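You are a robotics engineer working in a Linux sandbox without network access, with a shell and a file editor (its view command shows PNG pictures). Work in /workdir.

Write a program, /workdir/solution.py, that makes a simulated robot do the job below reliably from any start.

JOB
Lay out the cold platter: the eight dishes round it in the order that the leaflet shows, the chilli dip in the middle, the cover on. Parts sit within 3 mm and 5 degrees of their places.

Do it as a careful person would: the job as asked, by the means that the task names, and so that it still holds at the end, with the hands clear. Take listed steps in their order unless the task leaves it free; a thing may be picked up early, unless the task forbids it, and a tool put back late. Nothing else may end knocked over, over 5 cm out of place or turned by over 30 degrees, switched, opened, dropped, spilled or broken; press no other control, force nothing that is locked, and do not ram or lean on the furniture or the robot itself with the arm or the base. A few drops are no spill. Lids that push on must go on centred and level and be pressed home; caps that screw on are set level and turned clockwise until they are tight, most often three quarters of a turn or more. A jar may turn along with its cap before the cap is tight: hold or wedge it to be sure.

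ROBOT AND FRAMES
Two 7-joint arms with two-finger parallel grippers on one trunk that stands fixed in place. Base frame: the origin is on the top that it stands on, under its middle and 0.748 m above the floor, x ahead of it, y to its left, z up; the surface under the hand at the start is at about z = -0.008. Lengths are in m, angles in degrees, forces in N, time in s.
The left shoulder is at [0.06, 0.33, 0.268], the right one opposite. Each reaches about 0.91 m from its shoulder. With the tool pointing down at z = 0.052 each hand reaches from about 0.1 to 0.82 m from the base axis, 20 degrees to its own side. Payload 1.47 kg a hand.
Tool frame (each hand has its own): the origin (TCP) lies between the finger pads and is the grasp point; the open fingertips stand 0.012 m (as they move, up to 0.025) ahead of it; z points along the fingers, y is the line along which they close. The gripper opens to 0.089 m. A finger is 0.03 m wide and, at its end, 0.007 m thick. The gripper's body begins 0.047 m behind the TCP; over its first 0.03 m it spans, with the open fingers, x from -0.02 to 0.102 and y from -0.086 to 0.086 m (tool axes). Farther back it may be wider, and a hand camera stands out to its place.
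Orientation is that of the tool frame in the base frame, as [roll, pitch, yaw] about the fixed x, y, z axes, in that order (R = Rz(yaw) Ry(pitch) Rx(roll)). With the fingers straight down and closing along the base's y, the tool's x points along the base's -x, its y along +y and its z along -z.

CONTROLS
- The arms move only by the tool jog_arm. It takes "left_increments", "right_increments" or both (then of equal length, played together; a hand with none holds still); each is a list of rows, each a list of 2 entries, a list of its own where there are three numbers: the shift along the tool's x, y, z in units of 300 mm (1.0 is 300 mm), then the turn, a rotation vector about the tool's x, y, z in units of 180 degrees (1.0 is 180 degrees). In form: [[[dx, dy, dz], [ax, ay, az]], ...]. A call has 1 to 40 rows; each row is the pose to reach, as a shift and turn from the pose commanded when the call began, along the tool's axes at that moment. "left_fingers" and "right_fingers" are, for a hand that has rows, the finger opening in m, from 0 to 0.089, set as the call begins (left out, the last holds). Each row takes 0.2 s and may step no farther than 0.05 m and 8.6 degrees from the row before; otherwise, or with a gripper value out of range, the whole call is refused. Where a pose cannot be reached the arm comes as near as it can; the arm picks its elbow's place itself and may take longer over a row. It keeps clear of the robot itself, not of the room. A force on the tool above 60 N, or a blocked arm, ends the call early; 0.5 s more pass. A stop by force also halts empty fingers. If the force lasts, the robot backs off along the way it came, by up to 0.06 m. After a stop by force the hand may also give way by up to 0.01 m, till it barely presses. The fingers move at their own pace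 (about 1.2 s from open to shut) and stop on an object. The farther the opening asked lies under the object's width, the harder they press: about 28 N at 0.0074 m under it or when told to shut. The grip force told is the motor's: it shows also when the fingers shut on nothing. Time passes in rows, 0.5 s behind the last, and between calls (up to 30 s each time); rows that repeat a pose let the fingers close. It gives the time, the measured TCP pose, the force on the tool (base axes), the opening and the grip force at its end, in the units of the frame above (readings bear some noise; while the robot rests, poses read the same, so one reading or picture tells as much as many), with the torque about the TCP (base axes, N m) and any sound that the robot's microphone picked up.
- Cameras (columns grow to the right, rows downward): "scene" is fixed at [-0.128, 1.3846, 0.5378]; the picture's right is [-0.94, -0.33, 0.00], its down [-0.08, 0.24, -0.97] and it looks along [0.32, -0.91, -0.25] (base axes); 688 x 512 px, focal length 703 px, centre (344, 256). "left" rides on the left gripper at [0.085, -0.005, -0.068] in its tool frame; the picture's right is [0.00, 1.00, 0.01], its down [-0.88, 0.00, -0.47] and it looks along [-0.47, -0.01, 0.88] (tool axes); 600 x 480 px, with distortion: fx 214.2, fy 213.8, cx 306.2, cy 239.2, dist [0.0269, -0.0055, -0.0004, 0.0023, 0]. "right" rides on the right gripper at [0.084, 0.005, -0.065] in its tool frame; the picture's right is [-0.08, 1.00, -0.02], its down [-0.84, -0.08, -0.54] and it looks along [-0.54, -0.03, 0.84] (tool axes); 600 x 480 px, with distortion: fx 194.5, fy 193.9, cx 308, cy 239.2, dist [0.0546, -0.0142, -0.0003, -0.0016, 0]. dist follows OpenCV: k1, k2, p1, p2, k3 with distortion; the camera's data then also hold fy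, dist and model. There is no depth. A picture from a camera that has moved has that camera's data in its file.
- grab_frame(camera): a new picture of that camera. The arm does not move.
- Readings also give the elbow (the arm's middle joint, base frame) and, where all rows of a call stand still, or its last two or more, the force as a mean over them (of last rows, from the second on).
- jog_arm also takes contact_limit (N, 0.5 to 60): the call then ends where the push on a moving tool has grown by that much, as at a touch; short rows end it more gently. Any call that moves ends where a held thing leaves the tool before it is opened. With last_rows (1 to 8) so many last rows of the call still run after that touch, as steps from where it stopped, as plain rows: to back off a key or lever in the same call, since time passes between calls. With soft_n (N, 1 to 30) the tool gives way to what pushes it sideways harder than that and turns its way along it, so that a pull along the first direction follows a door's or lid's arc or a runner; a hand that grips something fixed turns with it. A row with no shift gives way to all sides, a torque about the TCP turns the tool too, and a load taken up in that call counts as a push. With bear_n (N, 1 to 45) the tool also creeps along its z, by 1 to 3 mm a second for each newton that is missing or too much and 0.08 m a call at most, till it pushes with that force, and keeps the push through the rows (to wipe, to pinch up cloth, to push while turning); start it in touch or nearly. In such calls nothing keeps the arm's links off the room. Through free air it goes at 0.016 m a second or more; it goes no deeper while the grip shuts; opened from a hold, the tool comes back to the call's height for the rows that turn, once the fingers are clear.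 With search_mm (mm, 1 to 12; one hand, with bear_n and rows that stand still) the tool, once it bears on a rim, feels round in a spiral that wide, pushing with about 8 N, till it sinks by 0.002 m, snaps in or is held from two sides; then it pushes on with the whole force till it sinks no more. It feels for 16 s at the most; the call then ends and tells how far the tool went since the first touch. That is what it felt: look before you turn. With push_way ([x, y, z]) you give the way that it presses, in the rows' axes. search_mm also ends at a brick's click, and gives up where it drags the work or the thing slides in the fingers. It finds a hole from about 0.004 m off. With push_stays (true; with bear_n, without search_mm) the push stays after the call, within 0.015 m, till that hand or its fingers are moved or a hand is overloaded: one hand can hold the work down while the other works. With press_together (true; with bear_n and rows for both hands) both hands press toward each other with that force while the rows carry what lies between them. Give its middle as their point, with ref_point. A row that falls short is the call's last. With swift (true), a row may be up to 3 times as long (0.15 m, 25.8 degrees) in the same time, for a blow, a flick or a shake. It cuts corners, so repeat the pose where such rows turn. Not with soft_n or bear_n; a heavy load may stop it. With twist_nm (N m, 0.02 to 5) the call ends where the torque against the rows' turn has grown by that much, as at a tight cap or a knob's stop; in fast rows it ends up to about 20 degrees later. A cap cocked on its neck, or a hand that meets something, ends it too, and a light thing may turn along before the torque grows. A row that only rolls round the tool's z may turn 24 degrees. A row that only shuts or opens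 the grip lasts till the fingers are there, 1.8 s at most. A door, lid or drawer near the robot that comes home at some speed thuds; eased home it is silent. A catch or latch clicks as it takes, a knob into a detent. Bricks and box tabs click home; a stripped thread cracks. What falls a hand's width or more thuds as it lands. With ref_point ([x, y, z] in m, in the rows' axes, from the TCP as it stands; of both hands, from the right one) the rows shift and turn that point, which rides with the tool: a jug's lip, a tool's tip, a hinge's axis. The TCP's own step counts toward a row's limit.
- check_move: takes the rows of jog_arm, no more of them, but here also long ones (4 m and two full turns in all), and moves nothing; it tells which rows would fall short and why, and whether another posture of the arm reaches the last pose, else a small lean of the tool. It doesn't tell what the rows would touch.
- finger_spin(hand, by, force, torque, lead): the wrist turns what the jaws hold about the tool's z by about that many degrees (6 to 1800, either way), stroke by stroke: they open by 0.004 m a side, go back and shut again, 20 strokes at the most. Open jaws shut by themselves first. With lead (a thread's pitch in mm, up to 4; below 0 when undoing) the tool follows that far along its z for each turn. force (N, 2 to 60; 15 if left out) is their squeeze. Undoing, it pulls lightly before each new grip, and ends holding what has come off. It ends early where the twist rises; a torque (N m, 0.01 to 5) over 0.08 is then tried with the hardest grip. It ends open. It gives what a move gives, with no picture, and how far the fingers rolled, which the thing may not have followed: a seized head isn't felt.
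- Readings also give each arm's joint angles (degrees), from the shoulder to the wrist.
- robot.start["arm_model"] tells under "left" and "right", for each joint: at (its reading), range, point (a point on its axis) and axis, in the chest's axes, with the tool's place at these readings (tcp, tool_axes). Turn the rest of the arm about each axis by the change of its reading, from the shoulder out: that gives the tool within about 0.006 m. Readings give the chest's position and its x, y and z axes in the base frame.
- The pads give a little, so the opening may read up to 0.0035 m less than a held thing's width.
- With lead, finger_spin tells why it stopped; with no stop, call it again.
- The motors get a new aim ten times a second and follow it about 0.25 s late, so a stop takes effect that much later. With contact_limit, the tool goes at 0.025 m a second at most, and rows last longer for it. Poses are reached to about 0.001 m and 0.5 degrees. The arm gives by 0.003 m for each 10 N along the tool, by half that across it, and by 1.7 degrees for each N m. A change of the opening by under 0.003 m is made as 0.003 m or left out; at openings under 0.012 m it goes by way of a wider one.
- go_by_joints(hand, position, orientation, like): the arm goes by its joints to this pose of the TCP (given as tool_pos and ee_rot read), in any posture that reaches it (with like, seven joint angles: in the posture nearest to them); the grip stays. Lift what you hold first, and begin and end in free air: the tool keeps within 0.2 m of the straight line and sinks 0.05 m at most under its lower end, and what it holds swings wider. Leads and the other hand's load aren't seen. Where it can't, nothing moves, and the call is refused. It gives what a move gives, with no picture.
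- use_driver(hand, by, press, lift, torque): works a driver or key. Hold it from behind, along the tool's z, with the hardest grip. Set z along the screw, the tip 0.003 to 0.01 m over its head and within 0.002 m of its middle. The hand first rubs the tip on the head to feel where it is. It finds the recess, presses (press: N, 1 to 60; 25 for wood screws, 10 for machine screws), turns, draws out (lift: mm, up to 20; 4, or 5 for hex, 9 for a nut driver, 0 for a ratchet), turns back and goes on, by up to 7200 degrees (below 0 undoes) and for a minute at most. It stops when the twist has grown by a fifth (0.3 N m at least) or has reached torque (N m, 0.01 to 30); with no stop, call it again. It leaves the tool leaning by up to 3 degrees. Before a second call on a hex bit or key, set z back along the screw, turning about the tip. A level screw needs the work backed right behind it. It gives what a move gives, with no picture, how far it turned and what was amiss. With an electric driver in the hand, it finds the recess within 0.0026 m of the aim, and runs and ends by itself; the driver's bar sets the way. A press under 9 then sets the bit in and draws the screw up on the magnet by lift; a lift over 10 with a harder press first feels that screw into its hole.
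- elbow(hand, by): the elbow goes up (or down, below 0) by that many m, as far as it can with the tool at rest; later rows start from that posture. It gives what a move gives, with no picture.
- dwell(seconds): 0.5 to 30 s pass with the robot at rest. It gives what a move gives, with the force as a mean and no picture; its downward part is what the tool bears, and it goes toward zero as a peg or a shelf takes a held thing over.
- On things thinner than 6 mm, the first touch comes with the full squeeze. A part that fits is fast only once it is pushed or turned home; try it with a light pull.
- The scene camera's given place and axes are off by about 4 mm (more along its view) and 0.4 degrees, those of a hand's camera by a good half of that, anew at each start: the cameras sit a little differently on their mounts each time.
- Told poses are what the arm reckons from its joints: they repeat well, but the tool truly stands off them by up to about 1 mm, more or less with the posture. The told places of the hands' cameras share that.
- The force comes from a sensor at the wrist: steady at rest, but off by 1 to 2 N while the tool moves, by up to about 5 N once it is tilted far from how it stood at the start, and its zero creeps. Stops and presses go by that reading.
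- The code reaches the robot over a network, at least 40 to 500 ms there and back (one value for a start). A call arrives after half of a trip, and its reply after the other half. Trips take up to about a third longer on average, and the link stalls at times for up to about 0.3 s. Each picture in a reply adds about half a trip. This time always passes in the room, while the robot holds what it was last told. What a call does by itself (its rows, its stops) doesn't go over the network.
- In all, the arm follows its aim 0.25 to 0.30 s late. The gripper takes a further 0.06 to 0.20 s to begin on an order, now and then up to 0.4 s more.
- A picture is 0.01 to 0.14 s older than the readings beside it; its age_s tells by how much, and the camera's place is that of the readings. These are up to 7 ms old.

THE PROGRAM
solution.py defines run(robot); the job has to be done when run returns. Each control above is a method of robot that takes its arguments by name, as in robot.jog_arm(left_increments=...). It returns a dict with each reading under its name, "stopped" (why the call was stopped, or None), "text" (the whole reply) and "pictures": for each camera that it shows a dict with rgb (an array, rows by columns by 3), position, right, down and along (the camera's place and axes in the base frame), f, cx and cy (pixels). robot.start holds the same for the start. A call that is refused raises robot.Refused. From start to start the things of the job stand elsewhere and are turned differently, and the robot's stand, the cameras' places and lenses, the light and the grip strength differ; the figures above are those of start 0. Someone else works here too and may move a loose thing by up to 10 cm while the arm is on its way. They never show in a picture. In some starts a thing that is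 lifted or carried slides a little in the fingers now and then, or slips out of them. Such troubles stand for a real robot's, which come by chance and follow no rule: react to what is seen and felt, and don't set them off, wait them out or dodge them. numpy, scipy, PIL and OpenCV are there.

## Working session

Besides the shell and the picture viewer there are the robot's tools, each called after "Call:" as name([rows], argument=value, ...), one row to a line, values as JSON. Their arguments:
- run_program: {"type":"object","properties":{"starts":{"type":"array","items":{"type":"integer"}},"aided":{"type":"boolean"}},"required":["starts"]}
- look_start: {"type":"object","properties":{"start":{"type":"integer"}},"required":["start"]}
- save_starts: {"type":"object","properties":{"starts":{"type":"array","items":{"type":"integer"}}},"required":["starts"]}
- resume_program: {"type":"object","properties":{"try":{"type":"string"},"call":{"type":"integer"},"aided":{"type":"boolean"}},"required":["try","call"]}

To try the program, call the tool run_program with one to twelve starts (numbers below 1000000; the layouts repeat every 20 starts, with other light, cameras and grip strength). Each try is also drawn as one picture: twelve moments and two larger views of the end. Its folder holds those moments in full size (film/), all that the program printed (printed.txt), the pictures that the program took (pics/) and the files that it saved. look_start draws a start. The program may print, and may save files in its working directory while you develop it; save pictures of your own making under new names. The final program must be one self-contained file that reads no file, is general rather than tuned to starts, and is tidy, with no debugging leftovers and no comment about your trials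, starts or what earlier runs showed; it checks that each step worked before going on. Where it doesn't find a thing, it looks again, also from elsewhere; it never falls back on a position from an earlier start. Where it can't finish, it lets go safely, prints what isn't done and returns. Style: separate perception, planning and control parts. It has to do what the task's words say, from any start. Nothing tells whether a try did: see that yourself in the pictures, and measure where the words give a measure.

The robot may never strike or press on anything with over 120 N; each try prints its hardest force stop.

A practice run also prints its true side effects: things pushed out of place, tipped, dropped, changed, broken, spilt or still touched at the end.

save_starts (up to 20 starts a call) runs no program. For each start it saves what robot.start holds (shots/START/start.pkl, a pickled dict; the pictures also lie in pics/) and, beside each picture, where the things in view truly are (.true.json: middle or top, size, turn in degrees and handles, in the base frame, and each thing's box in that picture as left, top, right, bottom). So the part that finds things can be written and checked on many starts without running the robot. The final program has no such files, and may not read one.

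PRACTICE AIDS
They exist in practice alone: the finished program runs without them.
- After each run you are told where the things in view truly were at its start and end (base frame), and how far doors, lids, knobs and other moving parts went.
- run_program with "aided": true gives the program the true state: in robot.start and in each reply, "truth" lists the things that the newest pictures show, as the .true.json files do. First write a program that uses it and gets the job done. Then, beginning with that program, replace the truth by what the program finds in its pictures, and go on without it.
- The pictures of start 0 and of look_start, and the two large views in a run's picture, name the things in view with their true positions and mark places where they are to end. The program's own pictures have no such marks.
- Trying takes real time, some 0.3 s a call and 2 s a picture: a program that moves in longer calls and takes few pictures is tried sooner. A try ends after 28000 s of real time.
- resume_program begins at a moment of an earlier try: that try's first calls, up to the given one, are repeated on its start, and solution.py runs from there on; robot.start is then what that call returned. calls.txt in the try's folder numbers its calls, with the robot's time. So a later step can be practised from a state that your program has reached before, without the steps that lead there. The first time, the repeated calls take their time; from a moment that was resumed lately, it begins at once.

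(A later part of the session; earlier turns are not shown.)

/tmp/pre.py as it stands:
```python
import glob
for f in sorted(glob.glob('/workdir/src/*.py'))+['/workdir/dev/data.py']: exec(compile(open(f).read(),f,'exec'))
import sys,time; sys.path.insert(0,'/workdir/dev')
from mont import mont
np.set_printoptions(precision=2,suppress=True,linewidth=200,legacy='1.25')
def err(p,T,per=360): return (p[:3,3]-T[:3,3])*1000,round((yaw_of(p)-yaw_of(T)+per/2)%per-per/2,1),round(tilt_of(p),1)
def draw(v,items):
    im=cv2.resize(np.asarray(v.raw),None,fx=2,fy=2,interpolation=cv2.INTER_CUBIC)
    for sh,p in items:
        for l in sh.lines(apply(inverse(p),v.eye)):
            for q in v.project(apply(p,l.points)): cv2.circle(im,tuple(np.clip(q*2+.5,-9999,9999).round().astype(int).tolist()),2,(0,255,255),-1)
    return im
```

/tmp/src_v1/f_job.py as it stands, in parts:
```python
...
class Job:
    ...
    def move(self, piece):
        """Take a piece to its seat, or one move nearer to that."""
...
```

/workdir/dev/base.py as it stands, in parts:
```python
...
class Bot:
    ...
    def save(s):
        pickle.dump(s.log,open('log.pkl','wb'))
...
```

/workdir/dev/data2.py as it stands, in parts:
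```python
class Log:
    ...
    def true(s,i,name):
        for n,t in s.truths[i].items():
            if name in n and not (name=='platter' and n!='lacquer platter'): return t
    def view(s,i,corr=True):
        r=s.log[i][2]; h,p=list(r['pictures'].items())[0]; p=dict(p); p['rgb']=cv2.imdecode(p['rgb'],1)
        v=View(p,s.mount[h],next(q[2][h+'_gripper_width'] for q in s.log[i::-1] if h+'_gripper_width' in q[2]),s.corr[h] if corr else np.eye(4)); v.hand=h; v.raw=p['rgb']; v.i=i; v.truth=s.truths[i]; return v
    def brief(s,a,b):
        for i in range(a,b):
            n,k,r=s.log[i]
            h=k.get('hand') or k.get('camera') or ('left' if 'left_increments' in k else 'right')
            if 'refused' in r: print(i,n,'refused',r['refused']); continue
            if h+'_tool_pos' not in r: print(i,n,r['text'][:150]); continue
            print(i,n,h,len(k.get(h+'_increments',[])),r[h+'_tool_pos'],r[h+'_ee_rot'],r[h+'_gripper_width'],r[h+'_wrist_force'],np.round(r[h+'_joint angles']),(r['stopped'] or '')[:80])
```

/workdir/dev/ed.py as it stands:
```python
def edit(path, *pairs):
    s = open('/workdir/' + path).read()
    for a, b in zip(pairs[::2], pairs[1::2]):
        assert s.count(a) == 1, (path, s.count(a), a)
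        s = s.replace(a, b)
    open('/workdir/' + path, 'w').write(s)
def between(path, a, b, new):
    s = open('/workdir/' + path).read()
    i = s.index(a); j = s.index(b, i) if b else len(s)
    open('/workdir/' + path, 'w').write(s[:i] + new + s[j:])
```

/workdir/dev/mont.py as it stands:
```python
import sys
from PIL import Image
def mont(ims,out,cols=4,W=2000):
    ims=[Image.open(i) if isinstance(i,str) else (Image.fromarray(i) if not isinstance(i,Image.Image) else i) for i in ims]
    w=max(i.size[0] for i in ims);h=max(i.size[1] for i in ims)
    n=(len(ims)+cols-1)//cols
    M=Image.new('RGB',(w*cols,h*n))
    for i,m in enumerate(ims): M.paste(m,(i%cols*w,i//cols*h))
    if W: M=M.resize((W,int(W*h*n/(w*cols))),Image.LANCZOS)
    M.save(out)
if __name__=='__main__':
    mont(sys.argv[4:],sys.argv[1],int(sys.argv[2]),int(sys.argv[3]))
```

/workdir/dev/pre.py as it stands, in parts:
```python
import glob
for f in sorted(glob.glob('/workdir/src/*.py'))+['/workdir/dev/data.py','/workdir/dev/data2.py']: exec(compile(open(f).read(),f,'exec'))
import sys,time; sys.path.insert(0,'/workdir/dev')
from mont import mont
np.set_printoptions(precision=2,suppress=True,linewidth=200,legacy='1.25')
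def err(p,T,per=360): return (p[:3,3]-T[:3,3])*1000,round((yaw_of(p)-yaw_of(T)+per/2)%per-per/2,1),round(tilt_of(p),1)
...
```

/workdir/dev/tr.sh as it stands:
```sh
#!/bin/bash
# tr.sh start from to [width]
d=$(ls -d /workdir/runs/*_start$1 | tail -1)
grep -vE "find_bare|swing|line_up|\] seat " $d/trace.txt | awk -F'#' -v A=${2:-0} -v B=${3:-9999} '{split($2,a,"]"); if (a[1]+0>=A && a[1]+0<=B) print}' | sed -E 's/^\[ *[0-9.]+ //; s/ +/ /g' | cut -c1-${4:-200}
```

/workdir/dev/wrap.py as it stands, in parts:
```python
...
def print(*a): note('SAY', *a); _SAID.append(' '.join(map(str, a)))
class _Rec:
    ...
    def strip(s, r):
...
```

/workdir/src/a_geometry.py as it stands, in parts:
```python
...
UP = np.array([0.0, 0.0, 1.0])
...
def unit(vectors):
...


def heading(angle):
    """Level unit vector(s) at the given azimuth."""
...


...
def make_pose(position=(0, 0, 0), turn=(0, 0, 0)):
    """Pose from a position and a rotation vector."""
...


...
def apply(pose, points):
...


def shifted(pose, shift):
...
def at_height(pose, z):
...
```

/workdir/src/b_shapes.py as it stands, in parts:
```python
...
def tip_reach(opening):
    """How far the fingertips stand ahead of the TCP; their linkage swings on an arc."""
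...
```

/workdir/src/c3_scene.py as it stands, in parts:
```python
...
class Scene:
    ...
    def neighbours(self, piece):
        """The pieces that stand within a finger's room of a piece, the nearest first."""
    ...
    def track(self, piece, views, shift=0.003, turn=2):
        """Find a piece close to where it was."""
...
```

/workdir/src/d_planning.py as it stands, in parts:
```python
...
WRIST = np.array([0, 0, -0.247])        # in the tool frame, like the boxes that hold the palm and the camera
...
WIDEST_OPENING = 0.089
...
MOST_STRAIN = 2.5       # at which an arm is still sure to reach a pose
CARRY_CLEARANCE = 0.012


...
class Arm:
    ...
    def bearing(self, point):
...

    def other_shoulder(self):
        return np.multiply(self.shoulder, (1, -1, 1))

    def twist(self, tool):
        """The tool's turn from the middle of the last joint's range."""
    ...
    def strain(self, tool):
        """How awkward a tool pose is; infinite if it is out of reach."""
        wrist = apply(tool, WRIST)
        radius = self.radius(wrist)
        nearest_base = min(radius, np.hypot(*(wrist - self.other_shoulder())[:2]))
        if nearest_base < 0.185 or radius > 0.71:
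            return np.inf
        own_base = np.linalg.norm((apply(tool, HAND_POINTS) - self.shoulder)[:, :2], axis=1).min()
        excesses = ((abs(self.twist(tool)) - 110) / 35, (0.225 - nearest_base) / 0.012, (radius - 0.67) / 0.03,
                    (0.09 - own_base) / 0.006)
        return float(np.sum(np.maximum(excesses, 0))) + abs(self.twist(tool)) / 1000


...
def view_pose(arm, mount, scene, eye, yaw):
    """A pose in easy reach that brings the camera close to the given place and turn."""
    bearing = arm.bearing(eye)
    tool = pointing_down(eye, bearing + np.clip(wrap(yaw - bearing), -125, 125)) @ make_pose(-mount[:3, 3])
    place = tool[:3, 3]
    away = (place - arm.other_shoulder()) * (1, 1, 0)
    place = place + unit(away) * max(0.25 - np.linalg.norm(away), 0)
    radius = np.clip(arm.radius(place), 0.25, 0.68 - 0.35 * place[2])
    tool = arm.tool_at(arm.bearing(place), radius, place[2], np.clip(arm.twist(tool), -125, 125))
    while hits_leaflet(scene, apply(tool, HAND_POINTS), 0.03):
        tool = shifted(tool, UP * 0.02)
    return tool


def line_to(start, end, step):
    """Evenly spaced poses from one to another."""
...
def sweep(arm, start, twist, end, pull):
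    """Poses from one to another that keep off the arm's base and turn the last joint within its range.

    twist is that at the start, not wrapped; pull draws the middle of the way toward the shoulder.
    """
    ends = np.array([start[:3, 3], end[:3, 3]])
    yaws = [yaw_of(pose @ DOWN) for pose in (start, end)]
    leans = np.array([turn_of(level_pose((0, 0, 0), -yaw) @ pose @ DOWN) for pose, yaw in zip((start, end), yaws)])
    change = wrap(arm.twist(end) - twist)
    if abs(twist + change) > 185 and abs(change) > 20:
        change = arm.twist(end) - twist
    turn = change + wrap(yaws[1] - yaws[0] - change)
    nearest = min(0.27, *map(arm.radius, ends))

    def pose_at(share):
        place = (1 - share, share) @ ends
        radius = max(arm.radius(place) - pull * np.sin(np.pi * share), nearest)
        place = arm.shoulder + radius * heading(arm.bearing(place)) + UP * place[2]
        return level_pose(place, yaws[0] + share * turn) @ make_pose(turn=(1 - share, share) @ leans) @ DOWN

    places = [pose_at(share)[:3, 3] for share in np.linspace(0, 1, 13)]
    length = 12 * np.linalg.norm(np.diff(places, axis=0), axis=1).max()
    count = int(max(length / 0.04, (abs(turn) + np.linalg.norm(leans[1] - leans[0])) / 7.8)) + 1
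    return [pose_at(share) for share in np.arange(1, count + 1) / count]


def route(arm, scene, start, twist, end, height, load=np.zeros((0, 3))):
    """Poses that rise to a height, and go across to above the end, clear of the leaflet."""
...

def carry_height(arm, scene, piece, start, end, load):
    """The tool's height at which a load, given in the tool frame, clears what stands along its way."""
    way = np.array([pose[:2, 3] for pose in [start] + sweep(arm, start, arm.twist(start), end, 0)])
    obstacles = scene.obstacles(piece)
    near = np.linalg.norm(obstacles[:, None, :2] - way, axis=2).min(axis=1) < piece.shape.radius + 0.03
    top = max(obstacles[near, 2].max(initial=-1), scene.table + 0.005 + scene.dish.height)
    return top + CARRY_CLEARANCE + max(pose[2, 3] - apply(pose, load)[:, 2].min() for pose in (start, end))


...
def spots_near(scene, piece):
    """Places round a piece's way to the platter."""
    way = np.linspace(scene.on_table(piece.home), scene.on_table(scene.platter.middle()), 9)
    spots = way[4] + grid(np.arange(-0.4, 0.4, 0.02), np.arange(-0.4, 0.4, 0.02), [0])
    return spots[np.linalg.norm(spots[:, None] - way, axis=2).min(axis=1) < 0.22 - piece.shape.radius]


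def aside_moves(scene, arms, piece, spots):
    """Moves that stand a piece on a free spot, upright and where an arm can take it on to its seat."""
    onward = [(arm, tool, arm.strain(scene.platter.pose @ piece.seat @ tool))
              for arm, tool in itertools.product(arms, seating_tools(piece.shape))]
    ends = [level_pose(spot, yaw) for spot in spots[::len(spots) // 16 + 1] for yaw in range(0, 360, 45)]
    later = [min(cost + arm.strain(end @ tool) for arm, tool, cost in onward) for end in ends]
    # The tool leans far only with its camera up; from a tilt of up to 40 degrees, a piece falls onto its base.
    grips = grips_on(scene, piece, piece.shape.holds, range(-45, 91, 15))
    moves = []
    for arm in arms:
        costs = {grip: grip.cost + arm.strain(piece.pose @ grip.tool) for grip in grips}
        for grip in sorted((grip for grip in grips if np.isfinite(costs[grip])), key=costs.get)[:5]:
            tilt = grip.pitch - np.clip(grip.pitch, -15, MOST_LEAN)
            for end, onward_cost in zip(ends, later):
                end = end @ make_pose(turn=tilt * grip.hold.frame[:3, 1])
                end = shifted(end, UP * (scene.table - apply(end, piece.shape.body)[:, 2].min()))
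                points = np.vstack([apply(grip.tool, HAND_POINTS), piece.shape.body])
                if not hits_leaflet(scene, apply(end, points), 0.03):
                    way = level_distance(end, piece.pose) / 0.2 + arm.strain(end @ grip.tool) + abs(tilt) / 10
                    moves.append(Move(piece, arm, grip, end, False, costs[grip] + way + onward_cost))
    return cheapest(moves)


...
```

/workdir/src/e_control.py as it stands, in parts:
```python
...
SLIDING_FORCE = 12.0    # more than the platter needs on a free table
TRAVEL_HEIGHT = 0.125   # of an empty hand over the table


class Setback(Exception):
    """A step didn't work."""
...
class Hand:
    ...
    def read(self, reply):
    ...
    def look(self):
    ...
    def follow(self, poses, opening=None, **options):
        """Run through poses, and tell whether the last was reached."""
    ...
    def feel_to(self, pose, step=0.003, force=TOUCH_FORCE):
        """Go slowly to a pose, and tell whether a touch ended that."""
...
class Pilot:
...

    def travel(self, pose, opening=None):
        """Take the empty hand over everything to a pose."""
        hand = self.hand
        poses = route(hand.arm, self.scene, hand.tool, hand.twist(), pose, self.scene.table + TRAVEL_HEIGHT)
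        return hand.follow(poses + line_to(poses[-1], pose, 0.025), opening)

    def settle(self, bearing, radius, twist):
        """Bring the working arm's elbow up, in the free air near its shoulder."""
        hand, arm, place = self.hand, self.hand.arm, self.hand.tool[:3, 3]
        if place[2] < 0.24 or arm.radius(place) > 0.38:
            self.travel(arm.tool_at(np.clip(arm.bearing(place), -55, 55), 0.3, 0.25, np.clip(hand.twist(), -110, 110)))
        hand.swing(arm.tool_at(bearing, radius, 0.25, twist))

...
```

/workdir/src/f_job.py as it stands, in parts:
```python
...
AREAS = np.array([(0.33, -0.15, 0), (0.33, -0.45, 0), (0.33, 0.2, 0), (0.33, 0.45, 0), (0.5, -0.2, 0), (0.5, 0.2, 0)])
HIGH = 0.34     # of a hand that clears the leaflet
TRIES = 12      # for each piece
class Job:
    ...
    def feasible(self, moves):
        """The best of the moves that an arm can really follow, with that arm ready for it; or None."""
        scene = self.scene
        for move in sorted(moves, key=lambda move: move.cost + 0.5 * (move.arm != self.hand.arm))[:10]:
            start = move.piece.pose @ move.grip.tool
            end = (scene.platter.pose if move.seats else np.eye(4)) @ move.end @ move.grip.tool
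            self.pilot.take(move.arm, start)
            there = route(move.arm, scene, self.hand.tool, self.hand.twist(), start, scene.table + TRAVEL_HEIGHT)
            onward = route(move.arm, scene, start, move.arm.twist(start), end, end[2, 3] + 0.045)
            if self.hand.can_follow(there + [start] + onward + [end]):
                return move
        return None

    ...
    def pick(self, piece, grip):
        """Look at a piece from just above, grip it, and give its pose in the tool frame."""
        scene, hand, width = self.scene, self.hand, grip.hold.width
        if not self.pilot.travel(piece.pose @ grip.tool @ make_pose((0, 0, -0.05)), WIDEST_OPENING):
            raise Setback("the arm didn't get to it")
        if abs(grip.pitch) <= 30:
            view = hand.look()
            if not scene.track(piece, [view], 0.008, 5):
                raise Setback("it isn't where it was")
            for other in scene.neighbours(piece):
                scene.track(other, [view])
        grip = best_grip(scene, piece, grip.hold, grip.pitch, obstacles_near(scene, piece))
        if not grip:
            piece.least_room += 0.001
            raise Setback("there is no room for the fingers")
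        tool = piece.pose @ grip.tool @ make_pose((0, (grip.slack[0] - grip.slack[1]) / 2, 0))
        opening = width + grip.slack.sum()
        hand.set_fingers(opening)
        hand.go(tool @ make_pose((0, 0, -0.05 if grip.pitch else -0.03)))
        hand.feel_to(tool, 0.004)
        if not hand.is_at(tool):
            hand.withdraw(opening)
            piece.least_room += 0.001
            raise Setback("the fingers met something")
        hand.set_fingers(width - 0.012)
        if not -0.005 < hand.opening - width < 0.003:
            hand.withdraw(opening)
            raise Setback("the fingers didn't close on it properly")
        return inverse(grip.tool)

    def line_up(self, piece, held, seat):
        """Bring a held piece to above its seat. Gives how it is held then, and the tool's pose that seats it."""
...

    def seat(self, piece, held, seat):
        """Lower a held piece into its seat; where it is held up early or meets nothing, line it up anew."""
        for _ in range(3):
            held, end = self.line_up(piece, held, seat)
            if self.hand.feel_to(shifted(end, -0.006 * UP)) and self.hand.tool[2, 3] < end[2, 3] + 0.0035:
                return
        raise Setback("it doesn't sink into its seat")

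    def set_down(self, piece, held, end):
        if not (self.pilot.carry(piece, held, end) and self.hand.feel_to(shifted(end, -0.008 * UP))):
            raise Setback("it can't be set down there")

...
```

```bash
cd /workdir && python3 - <<'E'
exec(open('dev/pre.py').read())
L=Log(108); L.brief(155,188)
print(L.log[169][2]['text'][:1500])
print(L.log[185][2]['left_joint angles'])
L=Log(118); L.brief(155,166)
E
dev/tr.sh 118 164 215 200 | grep -v "platter_shift\|name_f\|find_standing"
```

```text
155 jog_arm left 13 [0.2308, 0.0844, 0.2496] [179.8, 0.3, -6.7] 0.0636 [-0.3, -0.1, -0.2] [ 62. -35.  -6. 145.  -3.  71.  52.] 
156 go_by_joints left 0 [0.1181, 0.665, 0.2499] [180.0, 0.1, 79.8] 0.0636 [-0.1, -0.3, 0.0] [-78. -26.  -2. 138.  -1.  68.   0.] 
157 go_by_joints right 0 [0.2316, -0.0845, 0.2496] [-179.9, 0.0, 17.4] 0.0636 [0.3, -0.5, -0.4] [ 53. -35.   2. 145.   1.  70.  37.] 
158 check_move every row is in reach
159 jog_arm right 11 [0.2093, 0.2158, 0.079] [179.8, -0.3, 37.0] 0.0887 [0.2, -0.2, 0.0] [ 65.  29.  11. 104.  -8.  48.  43.] 
160 grab_frame taken
161 jog_arm right 1 [0.2093, 0.2162, 0.0795] [179.9, -0.4, 37.0] 0.0677 [0.1, -0.2, 0.0] [ 65.  29.  11. 104.  -8.  48.  43.] 
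162 jog_arm right 1 [0.2079, 0.2167, 0.0601] [179.5, 0.2, 37.0] 0.0677 [0.1, 0.0, -0.1] [ 65.  31.  11. 104.  -8.  46.  44.] 
163 jog_arm right 8 [0.2068, 0.2164, 0.0292] [179.4, 0.2, 37.1] 0.0677 [0.2, -0.7, -0.3] [ 66.  34.  11. 104.  -9.  42.  44.] 
164 jog_arm right 1 [0.2068, 0.2164, 0.0293] [179.5, 0.2, 37.1] 0.0558 [0.4, -0.1, -0.2] [ 66.  34.  11. 104.  -9.  42.  44.] 
165 jog_arm right 4 [0.207, 0.2161, 0.0747] [179.5, 0.3, 37.1] 0.0558 [-0.2, -0.4, -1.0] [ 65.  30.  12. 104.  -8.  48.  43.] 
166 jog_arm right 14 [0.2572, -0.2585, 0.0724] [179.7, 0.3, -66.2] 0.0558 [0.2, -0.2, -1.2] [ 25. -40.  -8. 179.  -7.  42.  91.] 
167 grab_frame taken
168 jog_arm right 1 [0.2575, -0.2573, 0.0723] [179.7, 0.3, -66.0] 0.0558 [-0.1, -0.3, -1.6] [ 25. -40.  -8. 179.  -7.  42.  91.] 
169 jog_arm right 16 [0.2572, -0.2572, 0.0384] [-179.9, 0.0, -66.0] 0.0558 [0.2, -0.3, -1.3] [ 25. -29.  -8. 181.  -8.  29.  91.] stopped in row 14 (right hand): the force on the tool changed by as much as was 
170 jog_arm right 3 [0.2575, -0.2575, 0.0737] [179.7, -0.4, -66.0] 0.0558 [0.1, -0.2, -1.2] [ 25. -41.  -6. 179.  -7.  42.  91.] 
171 jog_arm right 1 [0.2576, -0.2576, 0.0738] [179.7, 0.3, -66.1] 0.0558 [0.3, -0.4, -1.2] [ 25. -41.  -7. 179.  -7.  42.  90.] 
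172 grab_frame taken
173 jog_arm right 1 [0.2566, -0.2576, 0.0734] [179.4, -0.1, -65.5] 0.0558 [0.3, -0.4, -1.1] [ 25. -40.  -7. 179.  -7.  42.  90.] 
174 jog_arm right 16 [0.2571, -0.2571, 0.0376] [179.3, -0.1, -66.0] 0.0558 [0.2, -0.3, -1.3] [ 24. -28.  -7. 180.  -7.  29.  91.] stopped in row 15 (right hand): the force on the tool changed by as much as was 
175 jog_arm right 3 [0.2575, -0.2577, 0.0744] [179.4, -0.1, -66.0] 0.0558 [0.4, -0.2, -1.4] [ 24. -40.  -6. 178.  -6.  43.  90.] 
176 jog_arm right 1 [0.2563, -0.2575, 0.0736] [179.7, 0.3, -66.0] 0.0558 [0.2, -0.3, -1.3] [ 24. -41.  -6. 179.  -6.  42.  90.] 
177 grab_frame taken
178 jog_arm right 1 [0.2574, -0.2578, 0.0736] [179.3, -0.1, -66.0] 0.0558 [0.2, -0.4, -1.2] [ 24. -40.  -6. 178.  -6.  42.  90.] 
179 jog_arm right 16 [0.2574, -0.2574, 0.0382] [179.3, 0.0, -66.0] 0.0558 [-0.6, 0.5, -0.6] [ 24. -28.  -6. 180.  -6.  29.  90.] stopped in row 14 (right hand): the force on the tool changed by as much as was 
180 jog_arm right 3 [0.2582, -0.2574, 0.0749] [179.6, -0.1, -66.0] 0.0558 [0.3, -0.2, -1.0] [ 24. -40.  -6. 178.  -5.  42.  90.] 
181 jog_arm right 14 [0.206, 0.2158, 0.0737] [179.5, 0.3, 37.1] 0.0558 [0.1, -0.4, -1.4] [ 62.  30.  15. 104. -10.  48.  45.] 
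182 jog_arm right 19 [0.2063, 0.2172, 0.0296] [179.4, 0.2, 37.1] 0.0558 [0.4, -0.1, -0.1] [ 63.  35.  14. 104. -12.  43.  46.] stopped in row 18 (right hand): the force on the tool changed by as much as was 
183 jog_arm right 1 [0.206, 0.2161, 0.0293] [179.4, 0.2, 37.0] 0.0636 [0.1, -0.3, -0.2] [ 63.  35.  14. 104. -12.  43.  46.] 
184 jog_arm right 5 [0.2053, 0.2165, 0.0841] [179.4, 0.2, 37.0] 0.0636 [0.0, -0.1, -0.4] [ 62.  29.  15. 103. -10.  49.  45.] 
185 jog_arm right 13 [0.2059, 0.2162, 0.104] [179.4, 0.2, 37.0] 0.0887 [0.2, -0.1, -0.3] [ 62.  27.  16. 103.  -9.  52.  44.] 
186 grab_frame taken
187 jog_arm right 7 [0.2059, 0.2162, 0.104] [179.4, 0.2, 37.0] 0.0887 [0.2, -0.4, -0.2] [ 62.  27.  16. 103.  -9.  52.  44.] 
clock: 342.9
left_tool_pos: [0.1185, 0.6648, 0.2498]
left_ee_rot: [180.0, 0.1, 80.2]
left_wrist_force: [0.1, -0.5, 0.5]
left_ft_torque: [0.07, 0.01, 0.01]
left_gripper_width: 0.0636
left_grip_force: 0.1
left_joint angles: [-77.7, -26.2, -2.1, 138.3, -1.0, 67.9, 1.1]
left_elbow: [0.041, 0.2498, 0.554]
right_tool_pos: [0.2572, -0.2572, 0.0384]
right_ee_rot: [-179.9, 0.0, -66.0]
right_wrist_force: [0.2, -0.3, -1.3]
right_ft_torque: [0.04, 0.02, 0.0]
right_gripper_width: 0.0558
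right_grip_force: 28.5
right_joint angles: [24.7, -29.4, -7.6, 180.7, -7.8, 28.6, 91.0]
right_elbow: [-0.0271, -0.3772, 0.5491]
right joints allow a turn about the tool's z of: [100.0, -300.0]
chest position: [0.0, -0.0, 0.2679]
chest axes: [[1.0, 0.0, 0.0], [0.0, 1.0, 0.0], [0.0, 0.0, 1.0]]
stopped in row 14 (right hand): the force on the tool changed by as much as was asked; the commanded pose now lies on the row's line, as far along as the tool got
[-77.6, -26.2, -2.1, 138.3, -1.0, 67.9, 1.1]
155 go_by_joints right 0 [0.1187, -0.6654, 0.25] [180.0, 0.3, -80.1] 0.089 [0.6, 0.4, -0.1] [-77. -26.  -2. 138.  -1.  68.   1.] 
156 go_by_joints left 0 [0.2319, 0.0844, 0.2499] [180.0, -0.1, -165.0] 0.089 [-0.1, -0.1, 0.2] [  55.  -35.    0.  144.    0.   70. -110.] 
157 check_move every row is in reach
158 jog_arm left 18 [0.1369, 0.1398, 0.067] [179.6, -45.2, 123.4] 0.089 [0.9, 1.0, 0.9] [ 160.  -54.  -97.  141.  -34.   89. -135.] 
159 jog_arm left 1 [0.137, 0.1398, 0.0671] [179.6, -45.1, 123.4] 0.0669 [1.1, 0.9, 0.6] [ 160.  -54.  -97.  141.  -34.   89. -135.] 
160 jog_arm left 1 [0.1359, 0.1391, 0.0671] [-179.8, -44.8, 123.0] 0.0669 [0.9, 0.9, 0.8] [ 159.  -54.  -97.  141.  -34.   88. -135.] 
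161 jog_arm left 13 [0.1168, 0.1686, 0.0324] [-179.8, -44.8, 123.0] 0.0669 [0.8, 0.7, 0.9] [ 158.  -55. -102.  148.  -40.   83. -134.] 
162 jog_arm left 1 [0.1172, 0.1684, 0.0325] [179.6, -45.1, 123.4] 0.0429 [0.8, 0.7, 1.0] [ 158.  -55. -102.  147.  -39.   83. -134.] 
163 jog_arm left 1 [0.1172, 0.1684, 0.0325] [179.7, -45.1, 123.4] 0.0669 [0.8, 0.7, 1.1] [ 158.  -55. -102.  147.  -39.   83. -134.] 
164 jog_arm left 5 [0.1388, 0.136, 0.072] [179.7, -45.0, 123.4] 0.0669 [0.9, 0.6, 0.7] [ 160.  -54.  -97.  140.  -34.   90. -135.] 
165 jog_arm left 18 [0.2316, 0.0843, 0.25] [179.9, -0.3, -165.2] 0.0669 [0.2, -0.2, -0.3] [109. -49. -41. 142. -30.  80. -80.] 
#164] SAY The tofu: the fingers didn't close on it properly; looking again.
#173] find_again [tofu:<[181.3 211.3 0.9] y-55.5 t0.4> true[0.181, 0.212, 0.015] -55.0 t0] -> True 2.4s
#186] check_move right hand would fall short: row 8, 18, 19 (row 8: the arm would meet the other arm; short by 0.022 m and 4.0 degrees; no clear posture reaches the last pose from here; it does with t
#190] choose_move [tofu:<[181.3 211.3 0.9] y-55.5 t0.4> true[0.181, 0.212, 0.015] -55.0 t0] -> Move(tofu,left,seats=False,cost=2.4,Grip(0,p-15,[6. 4.43],1.1)) 0.5s
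#192] track tofu:<[181.3 211.3 0.9] y-55.5 t0.4> true[0.181, 0.212, 0.015] -55.0 t0 -> Fit(0.79,1,<[180.9 212.2 0.1] y-54.8 t0.2>)
#195] feel False [-0.7 0.1 -0.7] [ 43. -22. 4. 175. -0. 42. -7.]
#196] pick [tofu:<[180.9 212.2 0.1] y-54.8 t0.2> true[0.18, 0.211, 0.015] -55.0 t0] -> <[ 3.9 -0. 33.6] y-0.0 t165.0> 0.1s
#199] feel True [0.2 0.1 7. ] [ 87. -7. 36. 161. 2. 40. -15.]
#202] jog_arm , 0.5531] left hand out of reach, approached as far as the arm can: row 2 (row 2: the arm would meet the robot's body; short by 0.014 m and 3.0 degrees) right_tool_pos: [0.1188, -0.6648,
#205] jog_arm 0.5631] right hand out of reach, approached as far as the arm can: row 7 (row 7: the arm would meet the robot's body; short by 0.019 m and 2.0 degrees) right joints allow a turn about th
#207] jog_arm 0.5601] right hand out of reach, approached as far as the arm can: row 14 (row 14: the arm would meet the robot's body; short by 0.006 m and 7.0 degrees) right joints allow a turn about 
#211] jog_arm 0.5579] right hand out of reach, approached as far as the arm can: row 6 (row 6: the arm would meet the robot's body; short by 0.027 m and 4.0 degrees) right joints allow a turn about th
#212] find_again [tofu:<[-57.5 116.4 -3.4] y-135.3 t0.8> true[-0.058, 0.117, 0.011] -135.0 t0] -> True 2.1s
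```

```bash
cd /workdir && grep -h "feel " runs/01[034]_*/trace.txt | python3 -c "
import sys,re
for l in sys.stdin:
    m=re.findall(r'\[([^\]]*)\]',l); e=[float(x) for x in m[1].split()]; j=[float(x) for x in m[2].split()]
    if j[3]>=174 or ('True' in l and 8.4<e[2]<20): print(l.strip())
"; python3 - <<'E'
exec(open('dev/pre.py').read())
L=Log(108)
for i in (167,169,172,174,177,179):
    print(i,[(k,L.true(i,k)['centre'],L.true(i,k)['yaw'],L.true(i,k)['tilt'],L.true(i,k)['foot_top_z']) for k in ('fungus','platter','carrot')])
print(L.scale)
from PIL import Image
v=L.view(177); Image.fromarray(cv2.resize(v.raw[100:380,120:500],None,fx=3,fy=3,interpolation=cv2.INTER_CUBIC)).save('/tmp/a.png')
E
```

```text
[  54.8 #31] feel True [-0.1 -0.4 21.8] [ -7. -16.  -3. 174.  -2.  22. -88.]
[ 209.8 #113] feel True [ 0.6 -0.4  8.9] [  7.  -6. -22. 160.  -4.  25. -76.]
[ 235.9 #128] feel True [-0.2 -0.8  8.9] [ -9. -11. -15. 166.  -8.  24. -38.]
[ 261.2 #143] feel True [-0.5 -0.2  4.6] [-20. -23. -11. 175.  -9.  28.   4.]
[ 284.9 #158] feel True [-0.1  0.3  9.3] [ 17. -59. -65. 181. -66.  59.  88.]
[ 333.0 #187] feel True [ 0.2  0.3 12.6] [ 46.   8.  11. 144.  -4.  28. -16.]
[ 279.1 #131] feel False [-0.  -0.2 -0.2] [ 26. -30. -29. 180. -29.  29. -72.]
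[ 233.1 #142] feel True [ 0.8  0.1 10.8] [ 40.  17.   7. 128.  -6.  34.  42.]
[ 239.6 #147] feel True [-0.2  0.1  9.7] [ 40.  18.   7. 128.  -6.  34.  43.]
[ 375.8 #238] feel False [ 0.4 -0.1 -0.7] [-25. -34.  -0. 174.  -0.  40.   5.]
[ 182.9 #99] feel False [-0.2 -0.7 -0.4] [ 32. -33.  -7. 181. -18.  45. -22.]
[ 252.1 #135] feel True [-0.2 -0.3  9.4] [61. 49.  0. 75. -1. 56. 63.]
[ 264.0 #144] feel False [-0.   0.1 -0.2] [ 25. -24. -28. 176. -24.  27.  36.]
[ 330.0 #173] feel True [-0.7 -0.4  8.6] [ 17. -12. -23. 164. -11.  26. -16.]
[ 351.6 #188] feel True [-0.3 -0.3  9. ] [  9. -22. -16. 175. -13.  26.  30.]
[ 375.4 #203] feel True [ 0.2 -0.3  8.9] [ 24. -34. -27. 181. -27.  33. -86.]
[ 400.8 #218] feel True [-0.1 -0.1  5.5] [ 28. -26.  -8. 179.  -8.  26. -37.]
[ 435.9 #239] feel True [ 0.5  0.2 10.5] [  1. -15.  12. 168.   6.  27. -13.]
[  89.5 #42] feel True [ 0.6  0.2 24.2] [ 18. -17.   6. 175.   5.  22. -93.]
[ 342.9 #169] feel True [ 0.   0.4 11.1] [ 25. -29.  -8. 181.  -8.  29.  91.]
[ 350.7 #174] feel True [-0.1  0.5 10.1] [ 24. -28.  -7. 180.  -7.  29.  91.]
[ 358.4 #179] feel True [ 0.2  0.3 10.6] [ 24. -28.  -6. 180.  -6.  29.  90.]
[ 367.9 #182] feel True [ 0.3  1.4 10.6] [ 63.  35.  14. 104. -12.  43.  46.]
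[ 339.6 #175] feel False [ 0.4 -0.6  0.2] [ 10. -21.  15. 176.  13.  24.  -4.]
[ 389.9 #200] feel True [-0.   0.5  9.4] [ 35. -21.  -1. 174.   1.  27. -75.]
[ 144.1 #69] feel False [ 0.8  0.  -0.9] [ -7. -25.   2. 179.   1.  26.  50.]
[ 231.5 #121] feel False [ 0.8 -0.3  0.5] [ 41. -25.  -0. 177.   0.  28. -84.]
[ 140.2 #68] feel False [ 0.9 -0.5  0.3] [ 34. -26.   1. 179.   1.  26. -37.]
[ 248.0 #134] feel False [0.4 0.5 0.2] [ 21. -20.  -3. 175. -13.  40. -18.]
[ 322.3 #170] feel False [-0.3 -0.3 -0.2] [ 67. -19.  11. 177.   9.  22. -21.]
[ 361.1 #191] feel False [-0.1  0.4  0.1] [ 23. -29. -47. 174. -44.  48.  -8.]
[ 474.5 #252] feel False [0.7 0.1 0.1] [-19. -16.   5. 174.   4.  23.  50.]
[ 229.2 #117] feel False [ 0.2 -0.4  0. ] [ 15. -28.  28. 178.  27.  30.  64.]
[ 335.6 #177] feel False [-0.8 -0.1  0.1] [  7. -28.  -9. 179.  10.  40.  38.]
[ 393.1 #207] feel False [-0.4 -0.5 -0.2] [-24. -19.   0. 175.   0.  24.  22.]
[ 158.1 #73] feel True [-0.2  0.1  8.5] [ 38.  12.  27. 137. -10.  32. -12.]
[ 436.8 #228] feel False [0.2 0.2 0.5] [-12. -33.   1. 175.  -0.  38.   4.]
[ 298.4 #172] feel False [-0.4  0.3  0. ] [ 17. -16.   7. 174.   5.  22.  73.]
[ 271.9 #144] feel True [ 0.1 -0.1  9.2] [ 18. -23. -11. 175. -11.  28.  46.]
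[ 295.1 #159] feel True [-0.  -0.8  7.3] [ 38. -31. -26. 178. -24.  32. -70.]
[ 360.9 #204] feel True [0.3 0.8 9.3] [ 28.  -1.  -0. 154.  -1.  27.  59.]
[ 405.8 #234] feel True [-0.  -0.4 10.1] [  2.  -3.   9. 156.   1.  26. -51.]
[ 412.6 #239] feel True [-0.1 -0.8  9. ] [  3.  -2.   8. 156.   1.  26. -50.]
[ 294.9 #139] feel False [-0.  -0.6  0. ] [-10. -20.   9. 176.   8.  24.  71.]
[ 381.1 #195] feel False [-0.7  0.1 -0.7] [ 43. -22.   4. 175.  -0.  42.  -7.]
[ 232.1 #120] feel True [-0.5  1.   8.6] [ 33.  19.  28. 129. -15.  34. -12.]
[ 408.1 #221] feel True [0.4 1.5 8.8] [ 35.  28.  12. 112.  -8.  40. -32.]
[ 524.6 #283] feel False [-0.1  0.3 -0.2] [ 13. -34. -19. 174. -18.  40.  11.]
167 [('fungus', [0.258, -0.259, 0.051], 114.0, 0, [0.037, 0.065]), ('platter', [0.32, -0.23, 0.0], 69.0, 0, [-0.01, 0.009]), ('carrot', [0.296, -0.295, 0.012], 159.0, 0, [-0.002, 0.026])]
169 [('fungus', [0.258, -0.258, 0.017], 114.0, 1, [0.002, 0.031]), ('platter', [0.32, -0.23, 0.0], 69.0, 0, [-0.01, 0.009]), ('carrot', [0.296, -0.295, 0.012], 159.0, 0, [-0.002, 0.026])]
172 [('fungus', [0.258, -0.259, 0.052], 114.0, 0, [0.038, 0.066]), ('platter', [0.32, -0.23, 0.0], 69.0, 0, [-0.01, 0.009]), ('carrot', [0.296, -0.295, 0.012], 159.0, 0, [-0.002, 0.026])]
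174 [('fungus', [0.258, -0.258, 0.016], 114.0, 0, [0.002, 0.03]), ('platter', [0.32, -0.23, 0.0], 69.0, 0, [-0.01, 0.009]), ('carrot', [0.296, -0.295, 0.012], 159.0, 0, [-0.002, 0.026])]
177 [('fungus', [0.257, -0.259, 0.052], 114.0, 0, [0.038, 0.066]), ('platter', [0.32, -0.23, 0.0], 69.0, 0, [-0.01, 0.009]), ('carrot', [0.296, -0.295, 0.012], 159.0, 0, [-0.002, 0.026])]
179 [('fungus', [0.258, -0.258, 0.016], 114.0, 0, [0.002, 0.031]), ('platter', [0.32, -0.23, 0.0], 69.0, 0, [-0.01, 0.009]), ('carrot', [0.296, -0.295, 0.012], 159.0, 0, [-0.002, 0.026])]
0.9501241295791704
```

View /tmp/a.png

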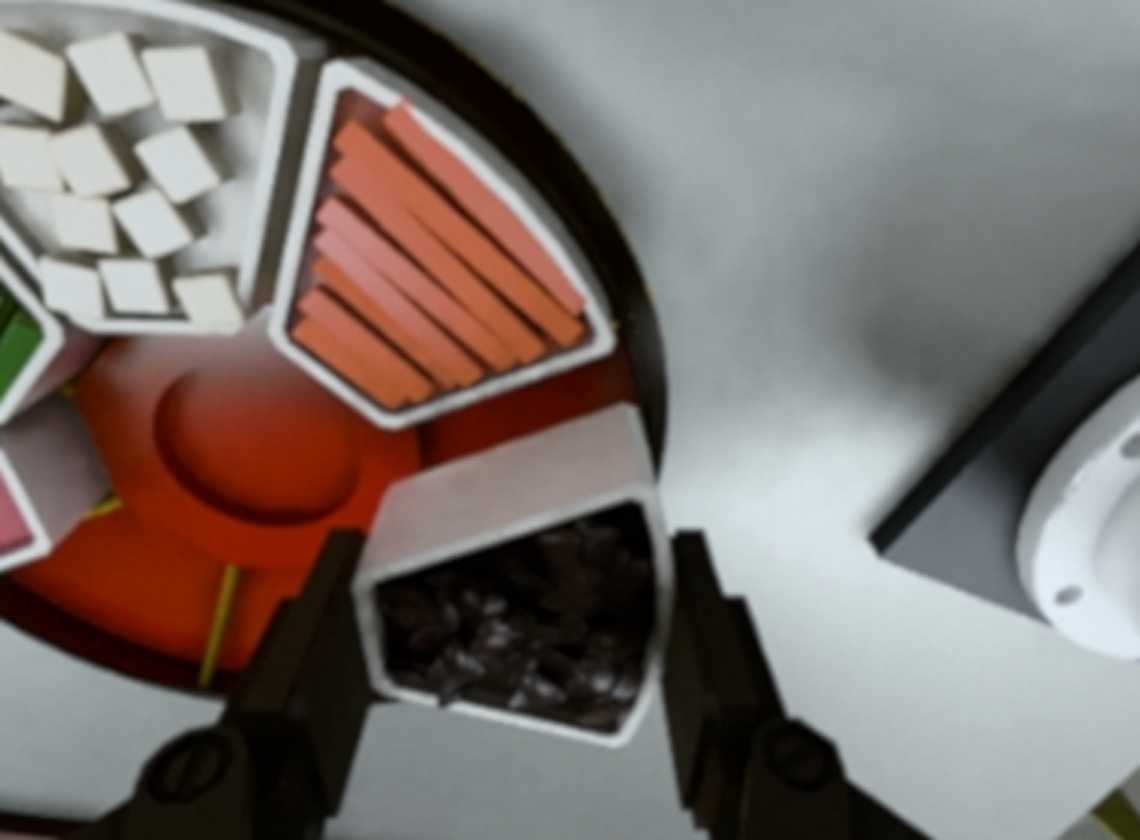

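```bash
cd /workdir && python3 - <<'E'
exec(open('dev/pre.py').read())
import re
rows=[]
for d in sorted(glob.glob('runs/01[34]_*')):
    L=Log(d); s=L.scale; out=[]
    for i,(n,k,r) in enumerate(L.log):
        if n=='jog_arm' and 'contact_limit' in k and r.get('stopped'):
            h='left' if 'left_increments' in k else 'right'; inc=k[h+'_increments']; row=int(re.search(r'row (\d+)',r['stopped']).group(1))
            p0=next(q[2] for q in L.log[i-1::-1] if h+'_tool_pos' in q[2]); z0=p0[h+'_tool_pos'][2]; z=r[h+'_tool_pos'][2]
            zc=z0-inc[row-1][0][2]*.3; df=r[h+'_wrist_force'][2]-p0[h+'_wrist_force'][2]
            P=L.true(i,'platter')
            if r[h+'_grip_force']<5:
                out.append('HUB %.1f(%.1f,%.1fN)'%((z-tip_reach(r[h+'_gripper_width'])-.0157*s-L.table)*1000,(z-zc)*1000,df))
            elif np.hypot(*(np.array(P['centre'])-r[h+'_tool_pos'])[:2])<.09:
                t=min((t for n_,t in L.truths[i].items() if 'dish' in n_ or 'pot' in n_ or 'cover' in n_),key=lambda t:np.linalg.norm(np.array(t['centre'])-r[h+'_tool_pos']))
                out.append('%.0f(%.1f,%.1fN)'%((t['foot_top_z'][0]-L.table-.0084*s)*1000,(z-zc)*1000,df))
    print(L.name[4:],' '.join(out))
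E
```

```text
start102 HUB -0.9(5.2,2.5N) -0(4.2,1.1N) -0(4.2,0.7N) -0(4.7,1.3N) -0(5.3,0.5N) 3(8.2,0.4N) -0(4.9,1.0N) -0(5.2,0.6N) -0(5.4,1.2N) -0(7.2,1.4N) -0(6.0,-0.1N)
start104 HUB -0.6(6.6,0.5N) -0(5.0,0.9N) -1(5.7,1.2N) -1(6.1,1.2N) -0(4.6,1.1N) 6(7.9,1.1N) 4(6.7,0.6N) 3(5.4,-0.1N) -0(5.4,1.3N) -0(4.8,1.0N) -0(5.3,0.4N) -0(4.5,1.3N) -0(7.0,-0.1N)
start106 HUB -0.4(5.3,1.1N) 0(4.4,1.4N) 4(6.4,0.2N) -1(4.8,1.6N) 3(5.4,0.9N) 0(4.6,1.7N) 0(4.4,1.6N) 0(5.2,1.7N) 0(4.9,1.9N) -1(6.3,1.3N) 0(6.3,0.1N)
start112 HUB -1.2(5.2,0.3N) HUB -8.2(4.1,0.5N) HUB -8.1(5.9,0.0N) -0(3.7,1.2N) -0(4.7,0.7N) -0(4.1,1.1N) -0(4.9,0.9N) 2(5.7,0.1N) 3(6.1,0.5N) 3(8.9,-0.1N) -0(5.5,1.5N) 3(7.6,-0.1N) -0(6.9,1.2N) -0(6.2,0.5N)
start108 HUB -0.2(4.6,0.3N) HUB -6.9(3.6,0.1N) -0(4.1,1.8N) -0(4.5,1.1N) -0(5.0,1.1N) -0(5.5,1.2N) 4(5.5,0.3N) 4(7.2,-0.2N) 4(4.9,0.6N)
start109 HUB -0.4(5.9,0.1N) -0(4.3,0.8N) -0(5.1,1.3N) -0(4.8,1.1N) -0(4.8,1.8N) -0(4.7,1.3N) -0(4.9,1.3N) 4(6.5,0.3N) -0(4.6,1.1N) -0(6.3,1.4N) HUB 38.5(5.7,1.3N) -0(4.0,1.9N)
start110 HUB 0.2(6.1,0.4N) -0(4.4,1.5N) -0(4.6,1.4N) -0(5.6,2.0N) -0(6.2,1.3N) -0(5.8,1.4N) -0(6.0,1.1N) -0(5.6,1.5N) -0(6.1,1.3N) -0(7.0,1.5N) -0(6.5,1.8N)
start111 HUB -0.4(6.3,0.0N) -0(4.0,1.2N) -0(4.1,1.1N) -0(4.0,0.9N) -0(5.5,0.6N) -0(4.9,1.2N) -0(4.9,1.4N) -0(5.0,1.1N) -0(4.7,1.0N) -0(3.2,1.6N) -0(5.6,0.2N)
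start113 HUB -0.7(6.2,0.1N) -0(4.6,0.8N) -0(4.7,1.1N) -0(5.1,1.1N) -0(4.5,1.1N) -0(5.7,1.4N) -0(5.5,0.8N) -0(5.0,0.6N) -0(5.4,1.0N) -0(6.3,1.5N) -0(5.6,1.9N)
start114 HUB -0.4(5.8,0.2N) 3(5.5,0.1N) -1(4.4,1.7N) -1(4.8,1.3N) -1(4.6,1.3N) -1(5.0,1.7N) -1(5.2,0.9N) -1(5.5,2.1N) -1(5.2,1.2N) -1(6.7,0.9N) -1(5.9,0.1N)
start115 HUB -0.3(4.7,1.3N) -0(4.7,1.9N) -0(4.4,1.3N) -1(4.0,1.2N) -1(4.0,1.1N) -0(4.8,1.3N) -1(4.5,1.1N) -1(5.4,1.5N) -0(5.1,1.1N) -0(5.9,2.0N) -0(6.4,0.3N)
start116 HUB -1.0(6.2,0.9N) 3(5.4,0.3N) 4(6.3,0.3N) 3(4.5,-0.8N) -0(4.8,1.2N) 3(5.1,-0.2N) 4(6.4,0.3N) -0(5.2,1.1N) 4(7.2,0.5N) 3(6.0,-0.2N) -0(6.1,1.1N) -0(6.2,0.7N)
start117 HUB -0.8(6.1,1.0N) -0(4.5,1.6N) -0(5.1,0.0N) -1(4.6,1.3N) -0(5.2,1.7N) -0(5.2,1.9N) -0(6.1,1.7N) -0(5.4,1.9N) -0(5.5,1.3N) -0(6.5,1.8N) -0(6.4,0.9N)
start118 HUB -0.5(5.7,0.7N) -0(4.4,1.9N) -0(4.6,1.2N) -0(3.8,0.9N) -0(5.1,1.2N) -0(5.1,1.3N) 3(5.5,-0.1N) 3(5.4,-0.6N) -0(5.1,1.5N) -0(6.4,0.9N) -0(7.0,-0.2N)
start119 HUB -0.0(5.1,1.0N) -0(4.9,0.3N) -0(4.5,1.0N) -0(4.3,1.1N) 4(5.7,0.4N) -0(4.0,1.4N) -0(4.0,0.5N) -0(4.7,0.9N) 4(6.0,0.4N) -0(6.6,0.9N) -0(6.3,0.3N)
```

```bash
cd /workdir && python3 - <<'E'
import sys; sys.path.insert(0,'dev')
from ed import edit, between
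p='src/d_planning.py'
edit(p,'''    def other_shoulder(self):
        return np.multiply(self.shoulder, (1, -1, 1))
''','''    def from_bases(self, point):
        """The level ways to a point from the other arm's base and from this one's."""
        return (point - np.multiply(self.shoulder, [(1, -1, 1), (1, 1, 1)])) * (1, 1, 0)

    def base_gaps(self, point):
        return np.linalg.norm(self.from_bases(point), axis=1)

    def off_bases(self, point, gaps):
        """The shift that a point needs to keep such gaps to the two bases."""
        return np.maximum(gaps - self.base_gaps(point), 0) @ unit(self.from_bases(point))
''',
'''        radius = self.radius(wrist)
        nearest_base = min(radius, np.hypot(*(wrist - self.other_shoulder())[:2]))
''','''        radius, nearest_base = self.radius(wrist), self.base_gaps(wrist).min()
''',
'''    place = tool[:3, 3]
    away = (place - arm.other_shoulder()) * (1, 1, 0)
    place = place + unit(away) * max(0.25 - np.linalg.norm(away), 0)
    radius = np.clip(arm.radius(place), 0.25, 0.68 - 0.35 * place[2])
''','''    place = tool[:3, 3] + arm.off_bases(tool[:3, 3], 0.25)
    radius = min(arm.radius(place), 0.68 - 0.35 * place[2])
''',
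'''that keep off the arm's base and turn''','''that keep off the arms' bases and turn''',
'''    nearest = min(0.27, *map(arm.radius, ends))
''','''    gaps = np.minimum(np.minimum(*map(arm.base_gaps, ends)), 0.27)
''',
'''        radius = max(arm.radius(place) - pull * np.sin(np.pi * share), nearest)
        place = arm.shoulder + radius * heading(arm.bearing(place)) + UP * place[2]
''','''        place -= pull * np.sin(np.pi * share) * heading(arm.bearing(place))
        place += arm.off_bases(place, gaps)
''',
'''def carry_height(''','''def empty_route(arm, scene, start, twist, end, gap=0.25):
    """Poses that take an empty hand over everything to the end. While it is high it keeps a gap to the bases."""
    height = scene.table + TRAVEL_HEIGHT
    first, last = (shifted(at_height(pose, max(pose[2, 3], height)), arm.off_bases(apply(pose, WRIST), gap))
                   for pose in (start, end))
    across = route(arm, scene, first, twist, last, height)
    return line_to(start, first, 0.04) + across + line_to(across[-1], end, 0.025)


def carry_height(''',
'''CARRY_CLEARANCE = 0.012
''','''TRAVEL_HEIGHT = 0.125   # of an empty hand over the table
CARRY_CLEARANCE = 0.012
''',
'range(-45, 91, 15)','range(-30, 91, 15)')
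p='src/e_control.py'
edit(p,'''TRAVEL_HEIGHT = 0.125   # of an empty hand over the table
''','')
between(p,'    def travel(','    def settle(','''    def travel(self, pose, opening=None):
        """Take the empty hand to a pose; if the arm falls short on its way, go wider round the bases."""
        hand = self.hand
        for gap in (0.25, 0.31):
            arrived = hand.follow(empty_route(hand.arm, self.scene, hand.tool, hand.twist(), pose, gap), opening)
            if arrived or hand.stopped:
                break
        return arrived

''')
p='src/f_job.py'
edit(p,'''            there = route(move.arm, scene, self.hand.tool, self.hand.twist(), start, scene.table + TRAVEL_HEIGHT)
''','''            there = empty_route(move.arm, scene, self.hand.tool, self.hand.twist(), start @ STAND_OFF)
''',
'''piece.pose @ grip.tool @ make_pose((0, 0, -0.05)), WIDEST_OPENING):''','''piece.pose @ grip.tool @ STAND_OFF, WIDEST_OPENING):''',
'''        if abs(grip.pitch) <= 30:
            view = hand.look()
            if not scene.track(piece, [view], 0.008, 5):
                raise Setback("it isn't where it was")
            for other in scene.neighbours(piece):
                scene.track(other, [view])
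''','''        view = hand.look()
        if not scene.track(piece, [view], 0.008, 5):
            raise Setback("it isn't where it was")
        for other in scene.neighbours(piece):
            scene.track(other, [view])
''',
'''HIGH = 0.34 ''','''STAND_OFF = make_pose((0, 0, -0.05))    # of the tool, before it closes in on a piece
HIGH = 0.34 ''')
between(p,'    def seat(self','    def set_down','''    def sink(self, end):
        """Lower a held piece, and tell how far above the end it came to stand; infinitely far if it met nothing."""
        hand, aim = self.hand, end
        for _ in range(3):
            if not hand.feel_to(at_height(aim, end[2, 3] - 0.006)):
                return np.inf
            # At a touch the hand gives way, so a piece that has only brushed its pocket's wall sinks on from there.
            aim = hand.tool
            if aim[2, 3] < end[2, 3] + 0.0015:
                break
        return aim[2, 3] - end[2, 3]

    def seat(self, piece, held, seat):
        """Lower a held piece into its seat; where it is held up early or meets nothing, line it up anew."""
        for _ in range(3):
            held, end = self.line_up(piece, held, seat)
            if self.sink(end) < 0.0045:
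                return
        raise Setback("it doesn't sink into its seat")

''')
p='src/d_planning.py'
edit(p,'''    """Places round a piece's way to the platter."""''','''    """Places round a piece's way to the platter, in front of the arms' bases."""''',
'''    return spots[np.linalg.norm(spots[:, None] - way, axis=2).min(axis=1) < 0.22 - piece.shape.radius]
''','''    near = np.linalg.norm(spots[:, None] - way, axis=2).min(axis=1) < 0.22 - piece.shape.radius
    return spots[near & (spots[:, 0] > 0.14)]
''')
E
dev/build.sh dev/wrap.py
```

```text
1876 solution.py
```

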